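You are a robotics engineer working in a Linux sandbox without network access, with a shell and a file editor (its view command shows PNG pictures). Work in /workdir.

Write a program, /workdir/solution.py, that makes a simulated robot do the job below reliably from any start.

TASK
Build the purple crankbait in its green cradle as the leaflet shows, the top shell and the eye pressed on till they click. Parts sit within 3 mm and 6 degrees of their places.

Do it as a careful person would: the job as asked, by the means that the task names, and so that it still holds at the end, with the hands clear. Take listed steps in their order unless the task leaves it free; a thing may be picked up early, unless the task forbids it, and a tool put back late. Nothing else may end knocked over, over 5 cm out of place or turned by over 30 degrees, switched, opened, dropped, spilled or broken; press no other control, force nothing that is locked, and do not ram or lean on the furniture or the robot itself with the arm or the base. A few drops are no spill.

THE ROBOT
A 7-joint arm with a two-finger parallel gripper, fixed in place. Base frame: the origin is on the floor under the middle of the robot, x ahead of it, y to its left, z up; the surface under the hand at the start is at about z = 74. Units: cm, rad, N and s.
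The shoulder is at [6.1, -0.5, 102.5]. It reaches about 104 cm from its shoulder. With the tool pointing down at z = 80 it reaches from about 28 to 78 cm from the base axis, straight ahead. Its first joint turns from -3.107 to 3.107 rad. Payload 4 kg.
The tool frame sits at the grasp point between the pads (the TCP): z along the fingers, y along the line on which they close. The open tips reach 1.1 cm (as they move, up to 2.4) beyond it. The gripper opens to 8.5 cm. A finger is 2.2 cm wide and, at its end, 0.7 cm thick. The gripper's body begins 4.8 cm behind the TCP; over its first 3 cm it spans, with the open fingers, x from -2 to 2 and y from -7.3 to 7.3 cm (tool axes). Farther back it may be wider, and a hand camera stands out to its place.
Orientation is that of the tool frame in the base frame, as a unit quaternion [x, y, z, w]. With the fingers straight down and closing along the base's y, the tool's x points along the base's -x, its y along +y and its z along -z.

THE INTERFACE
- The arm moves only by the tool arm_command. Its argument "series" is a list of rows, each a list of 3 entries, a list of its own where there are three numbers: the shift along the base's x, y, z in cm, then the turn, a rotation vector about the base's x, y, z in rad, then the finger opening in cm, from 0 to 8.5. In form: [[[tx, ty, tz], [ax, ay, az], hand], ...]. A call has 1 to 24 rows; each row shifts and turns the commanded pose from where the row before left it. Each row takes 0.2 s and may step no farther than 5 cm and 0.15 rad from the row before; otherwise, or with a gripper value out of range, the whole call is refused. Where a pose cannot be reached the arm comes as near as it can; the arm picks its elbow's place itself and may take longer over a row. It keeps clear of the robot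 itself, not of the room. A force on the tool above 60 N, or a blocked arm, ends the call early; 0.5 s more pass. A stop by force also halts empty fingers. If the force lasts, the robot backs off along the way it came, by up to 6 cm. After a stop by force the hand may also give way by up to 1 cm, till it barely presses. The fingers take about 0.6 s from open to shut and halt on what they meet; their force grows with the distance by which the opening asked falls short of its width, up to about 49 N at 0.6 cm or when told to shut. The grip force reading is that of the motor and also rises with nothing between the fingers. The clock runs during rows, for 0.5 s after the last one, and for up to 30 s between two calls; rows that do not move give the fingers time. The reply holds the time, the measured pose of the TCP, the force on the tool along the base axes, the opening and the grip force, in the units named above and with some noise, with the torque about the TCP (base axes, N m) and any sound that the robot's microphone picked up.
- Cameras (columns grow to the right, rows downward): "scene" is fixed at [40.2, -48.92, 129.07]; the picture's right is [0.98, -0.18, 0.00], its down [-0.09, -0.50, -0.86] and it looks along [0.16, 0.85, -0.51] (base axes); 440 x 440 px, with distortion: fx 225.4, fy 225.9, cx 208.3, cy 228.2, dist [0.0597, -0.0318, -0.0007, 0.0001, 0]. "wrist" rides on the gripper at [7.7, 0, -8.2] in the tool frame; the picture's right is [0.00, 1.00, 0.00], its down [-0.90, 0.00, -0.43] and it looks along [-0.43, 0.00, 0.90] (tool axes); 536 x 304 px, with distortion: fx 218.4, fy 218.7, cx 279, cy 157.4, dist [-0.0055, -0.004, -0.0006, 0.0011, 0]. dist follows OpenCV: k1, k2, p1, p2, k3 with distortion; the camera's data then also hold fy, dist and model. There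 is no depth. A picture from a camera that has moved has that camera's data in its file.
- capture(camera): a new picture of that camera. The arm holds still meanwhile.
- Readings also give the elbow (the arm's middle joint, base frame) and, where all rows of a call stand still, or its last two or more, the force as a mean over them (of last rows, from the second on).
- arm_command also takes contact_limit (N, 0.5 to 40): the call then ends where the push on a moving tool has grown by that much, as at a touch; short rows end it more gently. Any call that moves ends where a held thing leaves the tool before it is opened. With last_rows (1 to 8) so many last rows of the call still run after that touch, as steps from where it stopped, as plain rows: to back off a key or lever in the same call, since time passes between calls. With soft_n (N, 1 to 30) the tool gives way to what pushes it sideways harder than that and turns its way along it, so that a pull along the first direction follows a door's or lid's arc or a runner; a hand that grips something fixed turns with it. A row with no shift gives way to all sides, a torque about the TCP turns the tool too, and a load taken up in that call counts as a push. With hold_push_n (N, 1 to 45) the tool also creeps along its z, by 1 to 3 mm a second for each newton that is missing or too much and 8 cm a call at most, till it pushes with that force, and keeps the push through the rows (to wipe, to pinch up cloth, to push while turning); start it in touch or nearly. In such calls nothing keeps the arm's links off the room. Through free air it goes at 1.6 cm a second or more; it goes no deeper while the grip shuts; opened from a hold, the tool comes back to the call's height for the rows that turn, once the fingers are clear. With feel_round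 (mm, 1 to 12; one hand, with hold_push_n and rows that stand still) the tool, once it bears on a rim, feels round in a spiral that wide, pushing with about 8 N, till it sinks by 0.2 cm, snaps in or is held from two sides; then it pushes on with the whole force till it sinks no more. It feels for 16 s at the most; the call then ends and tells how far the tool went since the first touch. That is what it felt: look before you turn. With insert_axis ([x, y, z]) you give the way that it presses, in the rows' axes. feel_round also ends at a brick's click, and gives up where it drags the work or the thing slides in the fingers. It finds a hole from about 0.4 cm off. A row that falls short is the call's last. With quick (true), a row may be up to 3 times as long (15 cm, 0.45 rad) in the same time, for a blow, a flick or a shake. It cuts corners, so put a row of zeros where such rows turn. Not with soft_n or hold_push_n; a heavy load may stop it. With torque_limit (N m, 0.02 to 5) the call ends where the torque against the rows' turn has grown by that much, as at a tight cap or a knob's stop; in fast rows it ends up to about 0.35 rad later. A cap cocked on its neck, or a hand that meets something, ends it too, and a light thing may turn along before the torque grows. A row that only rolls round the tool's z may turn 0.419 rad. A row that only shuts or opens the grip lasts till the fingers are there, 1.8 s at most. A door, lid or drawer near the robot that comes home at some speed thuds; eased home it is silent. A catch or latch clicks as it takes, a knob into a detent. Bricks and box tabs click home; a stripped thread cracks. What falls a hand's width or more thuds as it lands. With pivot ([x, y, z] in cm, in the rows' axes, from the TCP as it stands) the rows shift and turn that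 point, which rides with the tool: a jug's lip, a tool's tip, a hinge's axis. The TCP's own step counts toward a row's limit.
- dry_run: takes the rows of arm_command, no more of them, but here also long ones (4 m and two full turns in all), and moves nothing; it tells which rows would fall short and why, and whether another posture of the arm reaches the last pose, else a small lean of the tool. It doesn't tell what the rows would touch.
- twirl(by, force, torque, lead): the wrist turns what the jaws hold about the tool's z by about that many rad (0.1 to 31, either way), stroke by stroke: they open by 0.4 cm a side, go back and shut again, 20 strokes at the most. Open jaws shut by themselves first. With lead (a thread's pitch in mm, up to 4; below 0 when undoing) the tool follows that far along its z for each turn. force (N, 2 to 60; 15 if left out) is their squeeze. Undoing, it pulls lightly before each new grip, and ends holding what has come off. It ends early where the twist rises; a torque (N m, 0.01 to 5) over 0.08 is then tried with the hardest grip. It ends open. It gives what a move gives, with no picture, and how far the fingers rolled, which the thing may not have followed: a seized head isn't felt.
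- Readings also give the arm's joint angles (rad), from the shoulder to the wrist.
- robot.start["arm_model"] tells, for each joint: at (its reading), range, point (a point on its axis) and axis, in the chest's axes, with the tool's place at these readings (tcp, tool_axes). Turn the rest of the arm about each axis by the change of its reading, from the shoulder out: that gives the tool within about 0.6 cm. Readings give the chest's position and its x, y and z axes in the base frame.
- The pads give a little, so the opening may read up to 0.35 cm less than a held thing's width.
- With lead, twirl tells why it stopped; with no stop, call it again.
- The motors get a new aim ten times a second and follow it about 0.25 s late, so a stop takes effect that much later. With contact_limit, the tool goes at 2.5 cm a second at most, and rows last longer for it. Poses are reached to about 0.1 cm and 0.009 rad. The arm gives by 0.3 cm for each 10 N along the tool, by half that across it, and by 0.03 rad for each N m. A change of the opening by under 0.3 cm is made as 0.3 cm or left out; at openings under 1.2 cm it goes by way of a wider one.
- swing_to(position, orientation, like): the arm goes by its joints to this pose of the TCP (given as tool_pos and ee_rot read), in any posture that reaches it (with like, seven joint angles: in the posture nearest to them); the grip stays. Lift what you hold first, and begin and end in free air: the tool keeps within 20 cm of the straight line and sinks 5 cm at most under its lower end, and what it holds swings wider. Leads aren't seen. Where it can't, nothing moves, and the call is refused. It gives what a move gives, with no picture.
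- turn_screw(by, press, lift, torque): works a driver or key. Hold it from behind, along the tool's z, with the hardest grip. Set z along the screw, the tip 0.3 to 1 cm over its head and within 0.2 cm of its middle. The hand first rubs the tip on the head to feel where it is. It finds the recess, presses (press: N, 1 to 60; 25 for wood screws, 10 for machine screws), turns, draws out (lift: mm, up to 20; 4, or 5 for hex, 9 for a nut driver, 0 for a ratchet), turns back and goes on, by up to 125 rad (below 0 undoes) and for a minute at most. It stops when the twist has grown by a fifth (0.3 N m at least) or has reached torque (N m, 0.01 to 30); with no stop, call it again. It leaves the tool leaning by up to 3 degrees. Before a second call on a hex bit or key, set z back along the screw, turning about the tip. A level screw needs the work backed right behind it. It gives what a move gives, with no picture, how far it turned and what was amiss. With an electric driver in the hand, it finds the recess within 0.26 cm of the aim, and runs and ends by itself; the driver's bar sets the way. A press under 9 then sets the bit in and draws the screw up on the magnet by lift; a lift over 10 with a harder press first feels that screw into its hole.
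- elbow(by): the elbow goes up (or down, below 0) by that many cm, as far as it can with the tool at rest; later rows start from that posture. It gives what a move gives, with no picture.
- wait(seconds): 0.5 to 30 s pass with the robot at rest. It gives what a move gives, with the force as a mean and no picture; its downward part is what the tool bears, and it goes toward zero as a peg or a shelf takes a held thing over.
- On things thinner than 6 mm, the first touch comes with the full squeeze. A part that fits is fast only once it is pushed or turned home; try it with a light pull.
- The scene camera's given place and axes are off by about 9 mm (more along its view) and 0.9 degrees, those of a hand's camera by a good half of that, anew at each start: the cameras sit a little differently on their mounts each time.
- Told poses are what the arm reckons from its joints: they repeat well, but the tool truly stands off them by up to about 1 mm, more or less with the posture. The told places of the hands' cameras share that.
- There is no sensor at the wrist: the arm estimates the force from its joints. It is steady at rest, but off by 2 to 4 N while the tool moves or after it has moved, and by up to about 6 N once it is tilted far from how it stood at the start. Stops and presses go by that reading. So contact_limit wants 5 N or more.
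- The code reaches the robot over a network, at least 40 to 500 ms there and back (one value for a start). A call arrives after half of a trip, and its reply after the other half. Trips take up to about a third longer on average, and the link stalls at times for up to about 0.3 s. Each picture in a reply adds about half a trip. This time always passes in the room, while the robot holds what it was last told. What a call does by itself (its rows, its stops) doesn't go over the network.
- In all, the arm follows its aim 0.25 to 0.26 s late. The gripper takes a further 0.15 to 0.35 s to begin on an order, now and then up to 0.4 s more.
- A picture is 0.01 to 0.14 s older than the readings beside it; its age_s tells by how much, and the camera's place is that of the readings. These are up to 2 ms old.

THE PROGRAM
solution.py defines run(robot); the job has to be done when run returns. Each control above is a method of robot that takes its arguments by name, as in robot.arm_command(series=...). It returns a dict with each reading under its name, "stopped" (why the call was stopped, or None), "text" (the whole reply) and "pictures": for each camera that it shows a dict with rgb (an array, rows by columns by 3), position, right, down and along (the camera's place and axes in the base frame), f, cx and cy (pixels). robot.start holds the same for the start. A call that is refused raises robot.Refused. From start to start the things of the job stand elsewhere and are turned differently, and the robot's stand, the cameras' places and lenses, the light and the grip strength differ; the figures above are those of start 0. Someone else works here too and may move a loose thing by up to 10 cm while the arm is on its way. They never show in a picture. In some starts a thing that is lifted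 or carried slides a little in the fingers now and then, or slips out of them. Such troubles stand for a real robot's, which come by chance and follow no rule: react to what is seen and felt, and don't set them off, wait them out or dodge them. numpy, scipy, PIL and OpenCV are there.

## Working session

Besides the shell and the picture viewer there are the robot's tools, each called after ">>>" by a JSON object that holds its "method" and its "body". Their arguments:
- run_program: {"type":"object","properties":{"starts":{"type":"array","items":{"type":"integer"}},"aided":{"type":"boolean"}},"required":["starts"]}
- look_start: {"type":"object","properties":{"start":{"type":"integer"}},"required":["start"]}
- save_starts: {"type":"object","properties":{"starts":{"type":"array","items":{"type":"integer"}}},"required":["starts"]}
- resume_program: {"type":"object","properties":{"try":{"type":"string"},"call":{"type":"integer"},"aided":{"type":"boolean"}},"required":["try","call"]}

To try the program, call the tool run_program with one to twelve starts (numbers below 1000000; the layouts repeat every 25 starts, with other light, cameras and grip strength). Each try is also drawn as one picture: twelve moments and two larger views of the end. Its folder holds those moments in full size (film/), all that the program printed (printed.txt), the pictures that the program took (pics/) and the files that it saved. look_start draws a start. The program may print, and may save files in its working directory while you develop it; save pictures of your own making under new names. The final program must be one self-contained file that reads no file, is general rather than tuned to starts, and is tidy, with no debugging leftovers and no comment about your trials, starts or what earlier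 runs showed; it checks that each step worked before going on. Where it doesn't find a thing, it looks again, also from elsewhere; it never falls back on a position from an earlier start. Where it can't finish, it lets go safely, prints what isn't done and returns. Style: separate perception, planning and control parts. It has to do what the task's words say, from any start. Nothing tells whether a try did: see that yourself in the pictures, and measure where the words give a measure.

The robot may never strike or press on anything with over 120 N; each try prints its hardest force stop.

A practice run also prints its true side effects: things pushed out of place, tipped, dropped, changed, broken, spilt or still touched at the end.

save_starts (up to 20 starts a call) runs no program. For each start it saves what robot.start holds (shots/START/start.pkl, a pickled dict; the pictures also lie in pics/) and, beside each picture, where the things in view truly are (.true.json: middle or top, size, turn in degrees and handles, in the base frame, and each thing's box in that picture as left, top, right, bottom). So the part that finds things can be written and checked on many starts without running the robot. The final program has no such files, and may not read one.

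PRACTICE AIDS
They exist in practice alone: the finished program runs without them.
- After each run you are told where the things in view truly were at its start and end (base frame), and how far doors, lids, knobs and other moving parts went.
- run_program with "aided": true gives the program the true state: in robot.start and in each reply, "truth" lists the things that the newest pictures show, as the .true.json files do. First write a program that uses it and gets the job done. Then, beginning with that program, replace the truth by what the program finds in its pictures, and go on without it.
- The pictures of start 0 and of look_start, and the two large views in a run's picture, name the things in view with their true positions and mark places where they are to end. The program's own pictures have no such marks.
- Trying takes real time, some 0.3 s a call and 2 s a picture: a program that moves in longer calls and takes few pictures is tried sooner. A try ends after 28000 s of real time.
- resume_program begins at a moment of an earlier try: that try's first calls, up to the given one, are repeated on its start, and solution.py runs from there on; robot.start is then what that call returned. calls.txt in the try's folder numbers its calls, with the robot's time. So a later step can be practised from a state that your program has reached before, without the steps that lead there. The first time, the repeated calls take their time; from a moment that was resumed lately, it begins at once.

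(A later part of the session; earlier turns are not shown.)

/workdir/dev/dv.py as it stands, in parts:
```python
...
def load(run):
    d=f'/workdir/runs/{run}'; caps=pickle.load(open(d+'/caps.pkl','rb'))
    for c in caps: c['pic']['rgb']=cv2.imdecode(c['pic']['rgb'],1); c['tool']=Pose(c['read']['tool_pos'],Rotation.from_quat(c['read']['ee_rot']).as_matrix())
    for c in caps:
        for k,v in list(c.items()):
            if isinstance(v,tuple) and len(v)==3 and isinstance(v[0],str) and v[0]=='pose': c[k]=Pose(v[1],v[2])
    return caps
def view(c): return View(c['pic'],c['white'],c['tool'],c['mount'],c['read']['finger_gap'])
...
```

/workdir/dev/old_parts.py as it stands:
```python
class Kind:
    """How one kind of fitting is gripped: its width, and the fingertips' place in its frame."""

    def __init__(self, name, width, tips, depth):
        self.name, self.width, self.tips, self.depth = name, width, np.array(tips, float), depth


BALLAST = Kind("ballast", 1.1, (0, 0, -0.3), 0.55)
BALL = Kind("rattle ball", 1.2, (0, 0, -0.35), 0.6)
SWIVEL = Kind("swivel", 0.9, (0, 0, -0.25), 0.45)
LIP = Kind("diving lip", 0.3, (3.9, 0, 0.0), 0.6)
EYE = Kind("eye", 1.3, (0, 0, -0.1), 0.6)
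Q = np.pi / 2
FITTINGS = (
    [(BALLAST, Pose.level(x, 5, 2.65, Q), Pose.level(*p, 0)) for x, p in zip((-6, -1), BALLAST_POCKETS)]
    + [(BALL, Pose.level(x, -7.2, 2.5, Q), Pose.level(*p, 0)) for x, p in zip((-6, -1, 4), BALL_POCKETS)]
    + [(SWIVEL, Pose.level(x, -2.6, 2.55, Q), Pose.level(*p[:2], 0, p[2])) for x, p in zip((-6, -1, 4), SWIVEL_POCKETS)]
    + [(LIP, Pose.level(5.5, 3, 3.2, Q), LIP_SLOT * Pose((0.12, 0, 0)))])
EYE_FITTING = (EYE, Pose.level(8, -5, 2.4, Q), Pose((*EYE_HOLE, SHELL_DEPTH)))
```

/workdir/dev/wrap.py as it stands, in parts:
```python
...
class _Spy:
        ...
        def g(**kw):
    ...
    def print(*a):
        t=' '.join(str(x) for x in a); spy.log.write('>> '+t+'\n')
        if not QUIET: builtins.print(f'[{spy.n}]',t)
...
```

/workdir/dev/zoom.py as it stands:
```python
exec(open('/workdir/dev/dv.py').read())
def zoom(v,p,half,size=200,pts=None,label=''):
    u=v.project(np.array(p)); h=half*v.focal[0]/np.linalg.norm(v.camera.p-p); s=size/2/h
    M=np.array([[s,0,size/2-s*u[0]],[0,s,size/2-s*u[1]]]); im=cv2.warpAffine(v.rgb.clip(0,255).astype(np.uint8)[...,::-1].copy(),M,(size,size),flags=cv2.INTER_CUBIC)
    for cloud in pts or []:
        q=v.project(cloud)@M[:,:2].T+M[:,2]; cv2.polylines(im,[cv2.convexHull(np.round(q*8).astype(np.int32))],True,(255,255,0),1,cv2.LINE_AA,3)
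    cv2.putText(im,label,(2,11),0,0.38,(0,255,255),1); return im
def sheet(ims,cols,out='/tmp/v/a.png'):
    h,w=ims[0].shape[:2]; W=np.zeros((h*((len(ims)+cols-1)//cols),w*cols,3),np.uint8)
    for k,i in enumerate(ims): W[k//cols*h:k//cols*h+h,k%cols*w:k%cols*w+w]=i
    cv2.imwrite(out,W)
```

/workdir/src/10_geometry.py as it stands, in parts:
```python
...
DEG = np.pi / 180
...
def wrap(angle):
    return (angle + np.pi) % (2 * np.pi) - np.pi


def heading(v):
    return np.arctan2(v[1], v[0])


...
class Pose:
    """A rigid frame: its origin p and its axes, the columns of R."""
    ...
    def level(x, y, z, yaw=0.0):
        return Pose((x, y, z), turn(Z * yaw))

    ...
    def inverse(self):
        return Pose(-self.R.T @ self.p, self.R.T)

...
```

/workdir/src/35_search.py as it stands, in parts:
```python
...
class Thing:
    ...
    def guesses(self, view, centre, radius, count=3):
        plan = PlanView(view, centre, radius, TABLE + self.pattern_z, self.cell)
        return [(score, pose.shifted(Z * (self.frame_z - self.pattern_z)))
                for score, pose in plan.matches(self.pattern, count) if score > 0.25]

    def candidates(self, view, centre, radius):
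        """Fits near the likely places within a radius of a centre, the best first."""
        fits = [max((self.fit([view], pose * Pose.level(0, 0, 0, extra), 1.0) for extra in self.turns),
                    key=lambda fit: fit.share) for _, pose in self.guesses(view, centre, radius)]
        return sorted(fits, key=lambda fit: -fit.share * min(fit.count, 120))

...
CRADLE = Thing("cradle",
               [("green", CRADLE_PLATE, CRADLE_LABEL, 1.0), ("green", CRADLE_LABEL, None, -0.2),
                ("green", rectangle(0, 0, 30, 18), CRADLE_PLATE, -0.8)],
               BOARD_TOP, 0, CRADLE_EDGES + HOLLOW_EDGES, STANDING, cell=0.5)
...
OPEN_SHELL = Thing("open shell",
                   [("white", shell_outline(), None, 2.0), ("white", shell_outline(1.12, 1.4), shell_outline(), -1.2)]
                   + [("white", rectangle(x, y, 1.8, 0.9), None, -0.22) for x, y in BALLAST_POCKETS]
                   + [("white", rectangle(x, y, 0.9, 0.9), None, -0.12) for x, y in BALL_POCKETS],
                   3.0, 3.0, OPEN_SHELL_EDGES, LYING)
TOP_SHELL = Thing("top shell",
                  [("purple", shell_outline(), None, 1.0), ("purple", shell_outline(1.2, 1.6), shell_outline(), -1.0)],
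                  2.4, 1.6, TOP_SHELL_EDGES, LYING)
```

View /tmp/v/a.png

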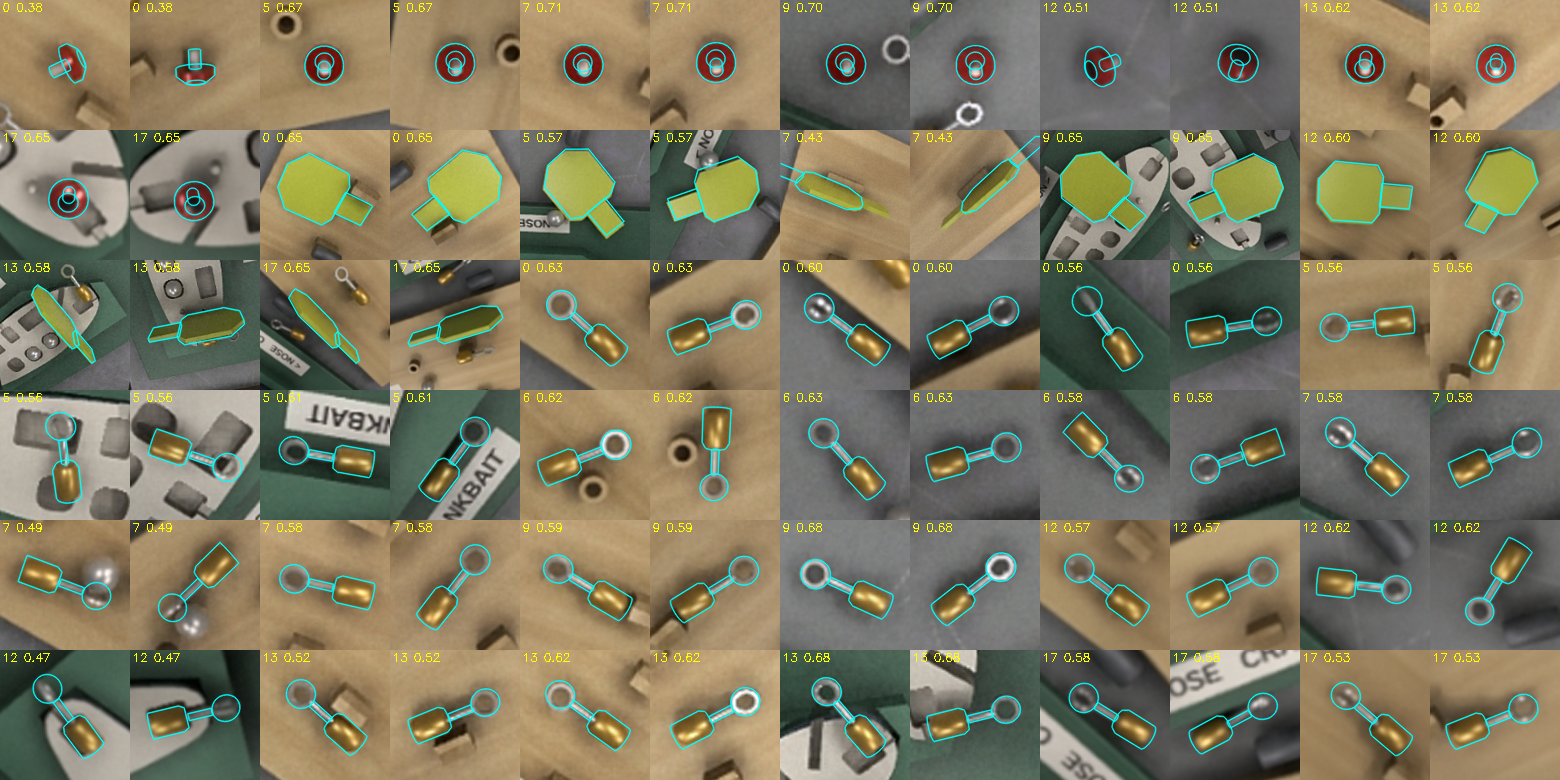

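```bash
cd /workdir && OMP_NUM_THREADS=1 python dev/t6.py far ballast,ball,swivel,lip,eye | awk '{printf "%s %s r%s %s/%s %s | ", $1,$2,$4,$8,$10,$NF; if(NR%4==0)print ""}'
```

```text
0 ball r0 0.78/0.50 0.2s | 0 ball r0 0.45/0.44 0.2s | 0 ball r0 0.80/0.53 0.2s | 5 ball r0 0.75/0.47 0.2s | 
5 ball r0 0.65/0.47 0.2s | 6 ball r0 0.80/0.51 0.2s | 6 ball r0 0.77/0.54 0.2s | 6 ball r0 0.65/0.61 0.2s | 
7 ball r0 0.68/0.48 0.2s | 9 ball r0 0.57/0.48 0.2s | 9 ball r0 0.72/0.48 0.2s | 9 ball r0 0.67/0.30 0.3s | 
12 ball r0 0.81/0.56 0.2s | 12 ball r0 0.70/0.63 0.2s | 12 ball r0 0.58/0.48 0.2s | 13 ball r0 0.64/0.49 0.2s | 
13 ball r0 0.56/0.50 0.2s | 13 ball r0 0.62/0.49 0.2s | 17 ball r-1 0.45/0.50 0.2s | 17 ball r0 0.65/0.60 0.2s | 
17 ball r0 0.53/0.51 0.2s | 0 ballast r3 0.40/0.79 0.9s | 5 ballast r2 0.63/0.69 0.7s | 5 ballast r-1 0.28/0.53 0.8s | 
6 ballast r3 0.60/0.79 0.9s | 6 ballast r1 0.66/0.83 0.9s | 7 ballast r2 0.75/0.80 0.7s | 7 ballast r0 0.86/0.72 1.0s | 
9 ballast r4 0.52/0.82 0.9s | 9 ballast r-1 0.51/0.78 0.8s | 12 ballast r4 0.54/0.83 0.9s | 12 ballast r0 0.78/0.52 0.8s | 
13 ballast r0 0.70/0.43 0.4s | 17 ballast r2 0.59/0.81 0.6s | 17 ballast r0 0.57/0.45 1.2s | 0 eye r0 0.21/0.00 7.0s | 
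5 eye r0 0.47/0.00 6.7s | 7 eye r / NONE | 9 eye r / NONE | 12 eye r0 0.45/0.00 7.0s | 
13 eye r0 0.47/0.00 7.0s | 17 eye r0 0.52/0.00 6.6s | 0 lip r1 0.15/0.16 0.3s | 5 lip r0 0.58/0.47 0.5s | 
7 lip r0 0.24/0.00 0.2s | 9 lip r0 0.54/0.54 0.5s | 12 lip r0 0.58/0.44 0.5s | 13 lip r-1 0.34/0.41 0.2s | 
17 lip r2 0.33/0.39 0.2s | 0 swivel r0 0.42/0.00 0.1s | 0 swivel r-1 0.39/0.39 0.1s | 0 swivel r-1 0.27/0.27 0.1s | 
5 swivel r0 0.36/0.21 0.2s | 5 swivel r-1 0.23/0.23 0.1s | 5 swivel r-1 0.13/0.20 0.1s | 6 swivel r0 0.45/0.00 0.1s | 
6 swivel r-1 0.17/0.17 0.1s | 6 swivel r0 0.23/0.00 0.1s | 7 swivel r-1 0.18/0.18 0.1s | 7 swivel r-1 0.37/0.37 0.1s | 
7 swivel r0 0.41/0.00 0.1s | 9 swivel r0 0.41/0.13 0.1s | 9 swivel r-1 0.19/0.23 0.2s | 12 swivel r0 0.40/0.00 0.1s | 
12 swivel r-1 0.16/0.16 0.1s | 12 swivel r-1 0.24/0.24 0.1s | 13 swivel r-1 0.12/0.37 0.1s | 13 swivel r0 0.43/0.00 0.1s | 
13 swivel r-1 0.18/0.33 0.2s | 17 swivel r-1 0.27/0.27 0.1s | 17 swivel r-1 0.38/0.38 0.1s | 
```

View /tmp/v/a.png

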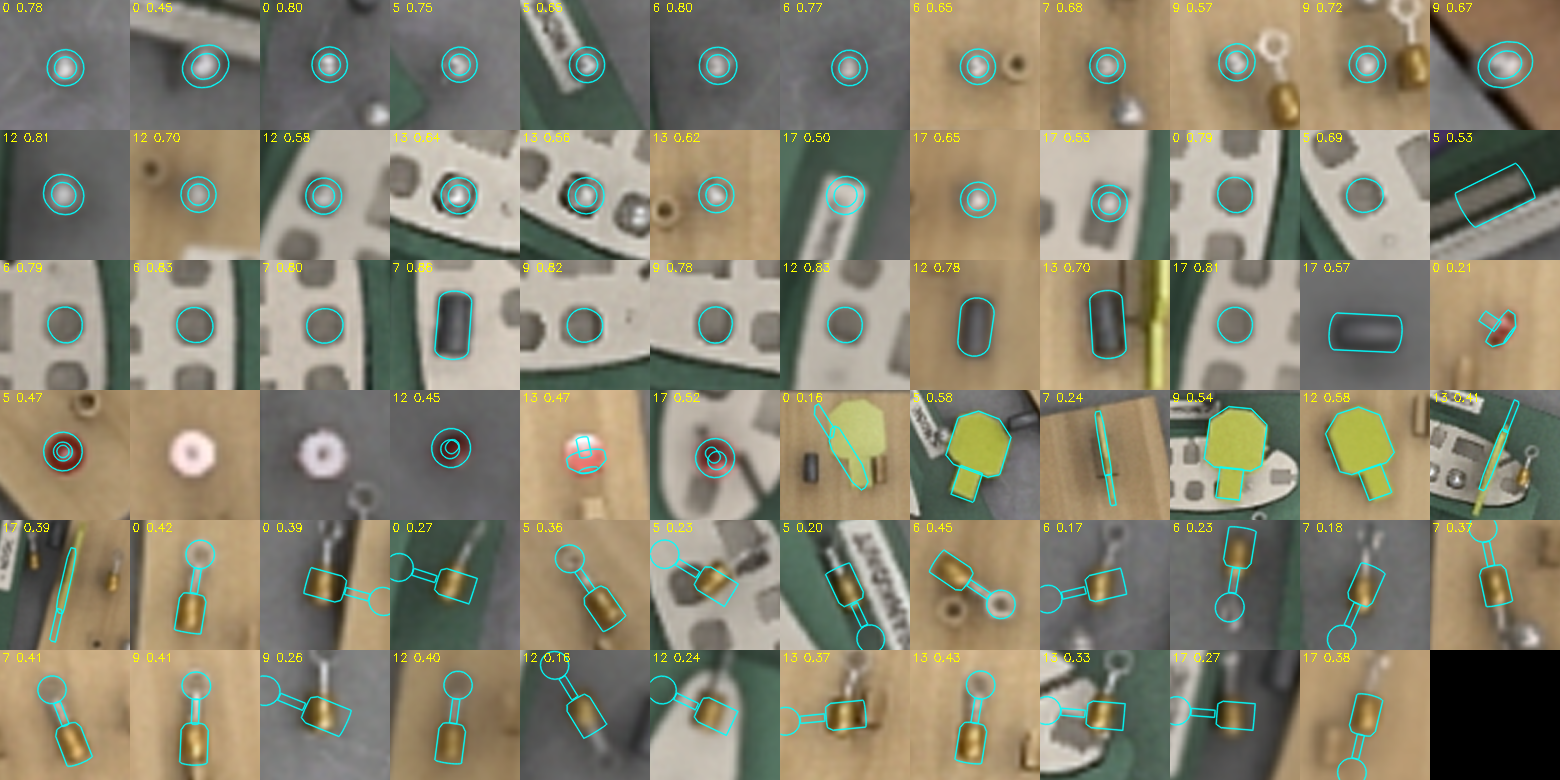

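```bash
cd /workdir && cat > /tmp/q.py <<'E'
exec(open('/workdir/dev/zoom.py').read())
S=np.array([6,0,0])
for run in [f'011_start{s}' for s in range(12)]+[f'014_start{s}' for s in (12,13,17)]:
    caps=load(run); T={t['name']:t for c in caps[:14] for t in c['truth']}; L=T['crankbait leaflet']; C=np.array(T['lure cradle']['centre']); az=heading(C-S)
    F=Pose.level(*C[:2],74,az).inverse(); print(run,L['size'],L['tilt'],F(L['centre']).round(1),round(wrap(L['yaw']*DEG-az+np.pi/2)/DEG),'board',F(T['fittings board']['centre']).round(1)[:2],[k for k in T if not any(x in k for x in('lure','ball','swiv','lip','eye','board','leaf'))])
for run,tag in (('011_start3','dropover'),('011_start4','dropover'),('014_start9','over eye'),('014_start13','over eye'),('011_start5','end'),('011_start8','end')):
    caps=load(run); c=[c for c in caps if c.get('tag','').startswith(tag)][0]; v=view(c); C=np.array([t for c in caps[:8] for t in c['truth'] if 'cradle' in t['name']][0]['centre'])
    for th in (CRADLE,TOP_SHELL if tag=='end' else OPEN_SHELL):
        print(run,th.name,[round(g[0],2) for g in th.guesses(v,C,25)],[(round(f.share,2),f.count,(f.pose.p-C).round(1).tolist()) for f in th.candidates(v,C,25)][:2])
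E
python /tmp/q.py
```

```text
011_start0 [42.0, 19.3, 26.5] 0 [ 21.9 -15.9  13.3] -16 board [ -6.9 -27.4] []
011_start1 [42.0, 19.3, 26.5] 0 [32.8 -8.  13.3] 10 board [  8.6 -28.4] []
011_start2 [42.0, 19.3, 26.5] 0 [22.1  3.4 13.3] 7 board [ -2.5 -27.4] []
011_start3 [42.0, 19.3, 26.5] 0 [24.8  9.5 13.3] 10 board [  2.9 -25.1] []
011_start4 [42.0, 19.3, 26.5] 0 [26.5 -3.9 13.3] -23 board [-10.8 -24.5] []
011_start5 [42.0, 19.3, 26.5] 0 [27.5  6.1 13.3] 10 board [  3.  -23.5] []
011_start6 [42.0, 19.3, 26.5] 0 [28.4  0.4 13.3] -18 board [ -8.9 -29.5] []
011_start7 [42.0, 19.3, 26.5] 0 [30.2  4.5 13.3] -8 board [ -1.4 -21.7] []
011_start8 [42.0, 19.3, 26.5] 0 [27.   6.8 13.3] 7 board [  2.5 -31.9] []
011_start9 [42.0, 19.3, 26.5] 0 [20.3  2.1 13.3] 0 board [ -6.2 -29.2] []
011_start10 [42.0, 19.3, 26.5] 0 [25.5 -7.8 13.3] -11 board [ -2.5 -26.3] []
011_start11 [42.0, 19.3, 26.5] 0 [27.9  4.  13.3] 8 board [  4.2 -29.4] []
014_start12 [42.0, 19.3, 26.5] 0 [ 26.7 -14.5  13.3] -27 board [ -5.3 -27.4] []
014_start13 [42.0, 19.3, 26.5] 0 [27.9 -7.  13.3] -15 board [ -7.3 -26.1] []
014_start17 [42.0, 19.3, 26.5] 0 [25.7 -2.7 13.3] -20 board [ -5.1 -18.7] []
011_start3 cradle [np.float64(0.65), np.float64(0.33), np.float64(0.29)] [(0.6, 321, [-0.0, -0.0, -1.2]), (0.23, 321, [6.8, -11.8, -1.2])]
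011_start3 open shell [np.float64(1.1), np.float64(0.54), np.float64(0.45)] [(0.99, 289, [0.0, -0.1, 2.0]), (0.4, 289, [19.6, -18.8, 0.5])]
011_start4 cradle [np.float64(0.61), np.float64(0.28), np.float64(0.26)] [(0.66, 321, [-0.0, -0.1, -1.3]), (0.14, 244, [-13.3, 1.1, -1.2])]
011_start4 open shell [np.float64(1.2), np.float64(0.51), np.float64(0.46)] [(1.0, 289, [0.1, -0.1, 1.9]), (0.26, 286, [9.0, 2.2, 2.9])]
014_start9 cradle [np.float64(0.61), np.float64(0.33), np.float64(0.32)] [(0.79, 321, [-0.0, 0.0, -1.0]), (0.19, 321, [6.0, -8.7, -1.5])]
014_start9 open shell [np.float64(1.05), np.float64(0.55), np.float64(0.51)] [(0.82, 289, [0.1, -0.0, 2.0]), (0.33, 289, [12.0, 5.6, 1.7])]
014_start13 cradle [np.float64(0.65), np.float64(0.31)] [(0.71, 321, [0.1, 0.0, -1.0]), (0.24, 321, [8.6, -6.5, -1.2])]
014_start13 open shell [np.float64(0.9), np.float64(0.48), np.float64(0.47)] [(0.81, 289, [-0.1, 0.4, 1.8]), (0.35, 224, [-5.7, 5.9, 1.3])]
011_start5 cradle [np.float64(0.37)] [(0.9, 228, [0.0, 0.0, -1.0])]
011_start5 top shell [np.float64(0.73), np.float64(0.43)] [(0.86, 221, [-0.0, -0.2, 1.9]), (0.4, 259, [-5.0, 2.8, -0.9])]
011_start8 cradle [np.float64(0.55), np.float64(0.25)] [(0.61, 321, [-0.0, 0.0, -1.1]), (0.16, 204, [-8.7, 7.0, -1.2])]
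011_start8 top shell [np.float64(0.84), np.float64(0.44), np.float64(0.32)] [(0.85, 256, [-0.1, 0.1, 1.5]), (0.32, 259, [5.1, -1.7, -0.2])]
```

```bash
cd /workdir; ls; ls src dev runs | head -120; wc -l src/*.py dev/x8.py dev/x10.py dev/old_parts.py
```

```text
dev
dump.py
pics
runs
shots
solution.py
src
start0
dev:
ba.py
crop.py
dv.py
ed.py
lg.sh
mk.sh
mont.py
o1.py
o2.py
off.py
old_parts.py
prof.py
slides.py
state.py
t1.py
t2.py
t3.py
t4.py
t5.py
t6.py
tags.py
wrap.py
x1.py
x10.py
x2.py
x3.py
x4.py
x5.py
x6.py
x7.py
x8.py
x9.py
xlib.py
zoom.py

runs:
003_start14
004_start21
005_start21
006_start21
007_start0
007_start12
007_start16
007_start23
007_start4
007_start7
008_start21
009_start21
010_start21
011_start0
011_start1
011_start10
011_start11
011_start2
011_start3
011_start4
011_start5
011_start6
011_start7
011_start8
011_start9
012_start2
013_start2
014_start0
014_start12
014_start13
014_start17
014_start5
014_start6
014_start7
014_start9

src:
10_geometry.py
20_shapes.py
30_vision.py
35_search.py
37_parts.py
40_kin.py
45_plan.py
60_arm.py
65_eyes.py
  127 src/10_geometry.py
  163 src/20_shapes.py
  191 src/30_vision.py
  136 src/35_search.py
  113 src/37_parts.py
   78 src/40_kin.py
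   61 src/45_plan.py
  157 src/60_arm.py
   50 src/65_eyes.py
  119 dev/x8.py
  114 dev/x10.py
   21 dev/old_parts.py
 1330 total
```

```bash
cd /workdir; cat src/10_geometry.py src/20_shapes.py
```

```text
"""Builds the rattling crankbait in its cradle, in the order of the leaflet.

The parts of this file: geometry, the shapes of the things, perception, planning, control
and the job itself. Lengths are in cm, angles in rad and forces in N.
"""
import cv2
import numpy as np
from scipy.interpolate import PchipInterpolator
from scipy.spatial.transform import Rotation

# ======================================================================================
# Geometry
# ======================================================================================

X, Y, Z = np.eye(3)
DEG = np.pi / 180


def unit(v):
    return v / np.maximum(np.linalg.norm(v, axis=-1, keepdims=True), 1e-9)


def turn(vector):
    return Rotation.from_rotvec(vector).as_matrix()


def turn_vector(matrix):
    return Rotation.from_matrix(matrix).as_rotvec()


def wrap(angle):
    return (angle + np.pi) % (2 * np.pi) - np.pi


def heading(v):
    return np.arctan2(v[1], v[0])


def direction(angle):
    return np.array([np.cos(angle), np.sin(angle), 0.0])


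class Pose:
    """A rigid frame: its origin p and its axes, the columns of R."""

    def __init__(self, p=(0, 0, 0), R=np.eye(3)):
        self.p = np.array(p, float)
        self.R = np.array(R, float)

    @staticmethod
    def level(x, y, z, yaw=0.0):
        return Pose((x, y, z), turn(Z * yaw))

    def __mul__(self, other):
        return Pose(self.p + self.R @ other.p, self.R @ other.R)

    def __call__(self, points):
        return np.asarray(points, float) @ self.R.T + self.p

    def inverse(self):
        return Pose(-self.R.T @ self.p, self.R.T)

    def shifted(self, by):
        """Shifted along the outer axes."""
        return Pose(self.p + by, self.R)

    def nudged(self, step):
        """Shifted and turned along its own axes by six numbers."""
        return self * Pose(step[:3], turn(step[3:]))

    def step_to(self, other):
        """The six numbers that nudge this pose onto the other."""
        between = self.inverse() * other
        return np.r_[between.p, turn_vector(between.R)]

    def distance(self, other):
        return np.linalg.norm(self.p - other.p)

    def angle(self, other):
        return np.linalg.norm(turn_vector(self.R.T @ other.R))

    @property
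    def yaw(self):
        return heading(self.R[:, 0])

    @property
    def tilt(self):
        return np.arccos(np.clip(self.R[2, 2], -1, 1))


def hand_axes(yaw, pitch=0.0, roll=0.0):
    """Axes of a tool that points down, its camera side (x) heading along yaw.

    A positive pitch swings the fingertips toward the camera side.
    """
    return turn(Z * yaw) @ turn(X * roll) @ turn(-Y * pitch) @ np.diag([1.0, -1.0, -1.0])


def rectangle(x, y, length, width, radius=0.0):
    """Corners of a rectangle, anticlockwise, rounded if a radius is given."""
    corners = []
    for k, (sx, sy) in enumerate([(1, 1), (-1, 1), (-1, -1), (1, -1)]):
        centre = np.array([x + sx * (length / 2 - radius), y + sy * (width / 2 - radius)])
        for a in np.linspace(0, np.pi / 2, 4 if radius else 1) + k * np.pi / 2:
            corners.append(centre + radius * direction(a)[:2])
    return np.array(corners)


def circle(x, y, radius):
    return np.array([(x, y) + radius * direction(a)[:2] for a in np.arange(24) * np.pi / 12])


def at_height(outline, z):
    return np.c_[np.asarray(outline, float), np.full(len(outline), z)]


def box(xs, ys, zs):
    return np.array([(x, y, z) for x in xs for y in ys for z in zs], float)


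def revolved(profile, axis):
    """Points on a round body, from (place along the axis, radius) pairs."""
    a, b = np.roll(axis, 1), np.roll(axis, 2)
    return np.array([axis * h + r * (a * np.cos(t) + b * np.sin(t))
                     for h, r in profile for t in np.arange(24) * np.pi / 12])


# ======================================================================================
# Shapes of the things, each in its own frame
# ======================================================================================

class Outline:
    """The rim of a level face or mark; in its channel the inside is bright or dark."""

    def __init__(self, corners, z, channel, bright=True, spacing=0.25, closed=True):
        self.channel = channel
        corners = at_height(corners, z)
        self.points, self.tangents = along_edges(corners, spacing, closed)
        self.to_dark = np.cross(self.tangents, Z) * (1 if bright else -1)

    def seen_from(self, eye):
        return self.points, self.tangents, self.to_dark


class Silhouette:
    """The contour of a convex body, which depends on where it is seen from."""

    def __init__(self, cloud, channel, bright=True, spacing=0.25):
        self.cloud, self.channel, self.spacing = cloud, channel, spacing
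        self.sign = 1 if bright else -1

    def seen_from(self, eye):
        middle = self.cloud.mean(0)
        rays = unit(self.cloud - eye)
        ahead = unit(rays.mean(0))
        side = unit(np.cross(ahead, np.eye(3)[np.argmin(abs(ahead))]))
        flat = np.c_[rays @ side, rays @ np.cross(ahead, side)] / (rays @ ahead)[:, None]
        hull = cv2.convexHull(flat.astype(np.float32), returnPoints=False).ravel()
        points, tangents = along_edges(self.cloud[hull], self.spacing)
        outward = unit(np.cross(tangents, points - eye))
        outward *= np.sign(np.sum(outward * (points - middle), axis=1))[:, None]
        return points, tangents, outward * self.sign


class Crease:
    """A straight edge with a dark side."""

    def __init__(self, start, end, to_dark, channel, spacing=0.12):
        self.channel = channel
        self.points, self.tangents = along_edges(np.array([start, end], float), spacing, False)
        self.to_dark = np.tile(to_dark, (len(self.points), 1))

    def seen_from(self, eye):
        return self.points, self.tangents, self.to_dark


def along_edges(corners, spacing, closed=True):
    """Evenly spaced points on a chain of corners, with the chain's direction there."""
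    chain = np.vstack([corners, corners[:1]]) if closed else corners
    sides = np.diff(chain, axis=0)
    ends = np.r_[0, np.cumsum(np.linalg.norm(sides, axis=1))]
    count = max(2, int(round(ends[-1] / spacing)))
    places = (np.arange(count) + 0.5) * ends[-1] / count
    side = np.searchsorted(ends, places) - 1
    tangents = unit(sides[side])
    return chain[side] + tangents * (places - ends[side])[:, None], tangents


TABLE = 74.0
BOARD_TOP = 1.2

# The shells: x runs from nose to tail, the belly is at -y, z = 0 is the parting face.
SHELL_DEPTH = 1.4
half_width = PchipInterpolator(
    [-8.5, -8.45, -8.3, -8, -7.5, -7, -6, -5, -4, -3, -2, -1, 0, 1, 2, 3, 4, 5, 6, 7, 7.5, 8, 8.3, 8.45, 8.5],
    [0.3, 0.55, 0.84, 1.17, 1.52, 1.76, 2.11, 2.32, 2.45, 2.54, 2.57, 2.53, 2.47, 2.38, 2.25, 2.07, 1.87,
     1.66, 1.43, 1.19, 1.07, 0.89, 0.68, 0.48, 0.3])


def shell_outline(length=1.0, width=1.0):
    xs = 8.5 * np.sin(np.linspace(-np.pi / 2, np.pi / 2, 41))
    ys = half_width(xs)
    return np.r_[np.c_[xs, -ys], np.c_[xs, ys][::-1]] * [length, width]


SHELL_DOME = np.vstack([at_height(shell_outline(length, width), z) for z, length, width in
                        [(0, 1, 1), (0.5, 0.994, 0.955), (0.9, 0.981, 0.9), (1.2, 0.95, 0.8), (1.4, 0.91, 0.58)]])
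BALLAST_POCKETS = [(-3.5, -1.31), (1.31, -1.155)]
BALL_POCKETS = [(-3.4, 1.1), (-1.4, 1.2), (0.6, 1.1)]
SWIVEL_POCKETS = [(-7.31, 0.2, np.pi), (-1.09, -1.36, -np.pi / 2), (7.22, 0.0, 0.0)]
LIP_SLOT = Pose.level(-5.55, -0.55, 0, -135 * DEG)
EYE_HOLE = (-6.21, 0.21)

OPEN_SHELL_EDGES = (
    [Outline(shell_outline(), 0, "pale", spacing=0.35)]
    + [Outline(rectangle(x, y, 2.2, 1.29, 0.12), 0, "pale", False) for x, y in BALLAST_POCKETS]
    + [Outline(rectangle(x, y, 1.4, 1.4, 0.52), 0, "pale", False) for x, y in BALL_POCKETS]
    + [Outline(Pose.level(x, y, 0, a)(at_height(rectangle(0, 0, 1.37, 1.07, 0.12), 0))[:, :2],
               0, "pale", False, closed=False) for x, y, a in SWIVEL_POCKETS]
    + [Outline(LIP_SLOT(at_height(rectangle(0.85, 0, 1.7, 0.4), 0))[:, :2], 0, "pale", False, 0.15, False)])

STRIPES = [[(-2.96 + 1.765 * k, 1.05 - 0.11 * k), (-2.76 + 1.765 * k, -0.955 + 0.115 * k),
            (-2.10 + 1.765 * k, 1.02 - 0.11 * k)] for k in range(5)]
TOP_SHELL_EDGES = ([Silhouette(SHELL_DOME, "purple", spacing=0.3)]
                   + [Outline(stripe, SHELL_DEPTH, "purple", False, 0.2) for stripe in STRIPES]
                   + [Outline(circle(*EYE_HOLE, 0.29), SHELL_DEPTH, "purple", False, 0.07)])

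# The cradle and the fittings board: z = 0 is the table.
CRADLE_PLATE = rectangle(0, 0, 25, 13)
CRADLE_LABEL = rectangle(2.0, -5.2, 10.0, 1.3)
CRADLE_BLOCK = [(9.5, 3.4), (-9.5, 3.4), (-9.5, -0.15), (-4.0, -3.4), (9.5, -3.4)]
CRADLE_HOLLOW = [(-5.8, -2.28), (-2.5, -2.68), (1.6, -2.43), (5.5, -1.62), (8.58, -0.85), (8.58, 0.85),
                 (5.5, 1.62), (1.6, 2.43), (-2.5, 2.68), (-5.8, 2.28), (-7.6, 1.6), (-8.55, 0.78), (-8.55, -0.6)]
CRADLE_TOP = 2.4
SHELL_IN_CRADLE = Pose((0, 0, 3.2))
CRADLE_EDGES = [
    Outline([(-5.8, -2.33)] + CRADLE_BLOCK[3:] + CRADLE_BLOCK[:3], CRADLE_TOP, "light", True, 0.35, False),
    Outline(CRADLE_LABEL, BOARD_TOP, "light", spacing=0.3)]
HOLLOW_EDGES = [Outline(CRADLE_HOLLOW, CRADLE_TOP, "light", False, 0.3, False)]

BOARD_PLATE = rectangle(0, 0, 20, 22)
BOARD_LABEL = rectangle(0, -10.18, 9.0, 1.4)
BOARD_EDGES = [Silhouette(box((-10, 10), (-11, 11), (0, BOARD_TOP)), "yellow", spacing=0.6),
               Outline(BOARD_LABEL, BOARD_TOP, "pale", spacing=0.3)]

# The fittings, upright as they sit in the lure; the origin is where they are gripped.
BALLAST_BODY = revolved([(-1, 0.55), (1, 0.55)], X)
BALL_BODY = revolved([0.6 * direction(a)[:2] for a in np.linspace(0.1, np.pi - 0.1, 10)], Z)
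SWIVEL_BARREL = revolved([(-0.62, 0.45), (0.45, 0.45), (0.62, 0.35)], X)
SWIVEL_SHANK = revolved([(0.7, 0.12), (1.5, 0.12)], X)
SWIVEL_RING = at_height(circle(2.0, 0, 0.48), 0)
LIP_TAB = box((-3.9, -1.8), (-0.15, 0.15), (-0.8, 0.8))
LIP_BLADE = np.vstack([box((x,), (-0.15, 0.15), (-z, z)) for x, z in [(-1.8, 1.3), (-1.35, 2), (1.5, 2), (2.5, 0.8)]])
EYE_HEAD = revolved([(0, 0.65), (0.25, 0.65), (0.5, 0.35)], Z)
EYE_PUPIL = at_height(circle(0, 0, 0.32), 0.5)
EYE_PEG = revolved([(-0.6, 0.2), (0, 0.2)], Z)

# The fingers, in the tool frame.
FINGER_HALF_WIDTH = 1.1
FINGER_THICKNESS = 0.7
WIDE_OPEN = 8.5


def tip_reach(gap):
    """How far the fingertips stand out beyond the tool's origin at an opening."""
    return np.interp(gap, [1.2, 2, 3, 4, 5, 6, 7, 8.5], [2.4, 2.38, 2.32, 2.22, 2.07, 1.87, 1.61, 1.06])


def finger_edges(gap):
    """The edges of the two pads that the hand camera sees against the table."""
    tip, edges = tip_reach(gap), []
    for side in (-1, 1):
        y = side * gap / 2
        edges += [Crease((-0.8, y, tip), (0.8, y, tip), -Z, "light"),
                  Crease((-FINGER_HALF_WIDTH, y, tip - 0.3), (-FINGER_HALF_WIDTH, y, tip - 3.2), X, "light")]
    return edges


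def finger_bodies(gap):
    """Boxes that hold the pads and their links."""
    tip, bodies = tip_reach(gap), []
    for side in (-1, 1):
        inner = side * gap / 2
        bodies += [np.vstack([box((-1.1, 1.1), (inner, inner + side * 0.75), (tip, tip - 3.8)),
                              box((-0.8, 0.8), (inner + side * 1.5,), (tip - 2.0, tip - 3.8))]),
                   box((-1.5, 1.5), (inner + side * 0.3, inner + side * 3.6), (tip - 3.9, tip - 5.5)),
                   box((-2.0, 2.0), (side * 2.0, side * 7.3), (tip - 5.6, tip - 7.0))]
    return bodies
```

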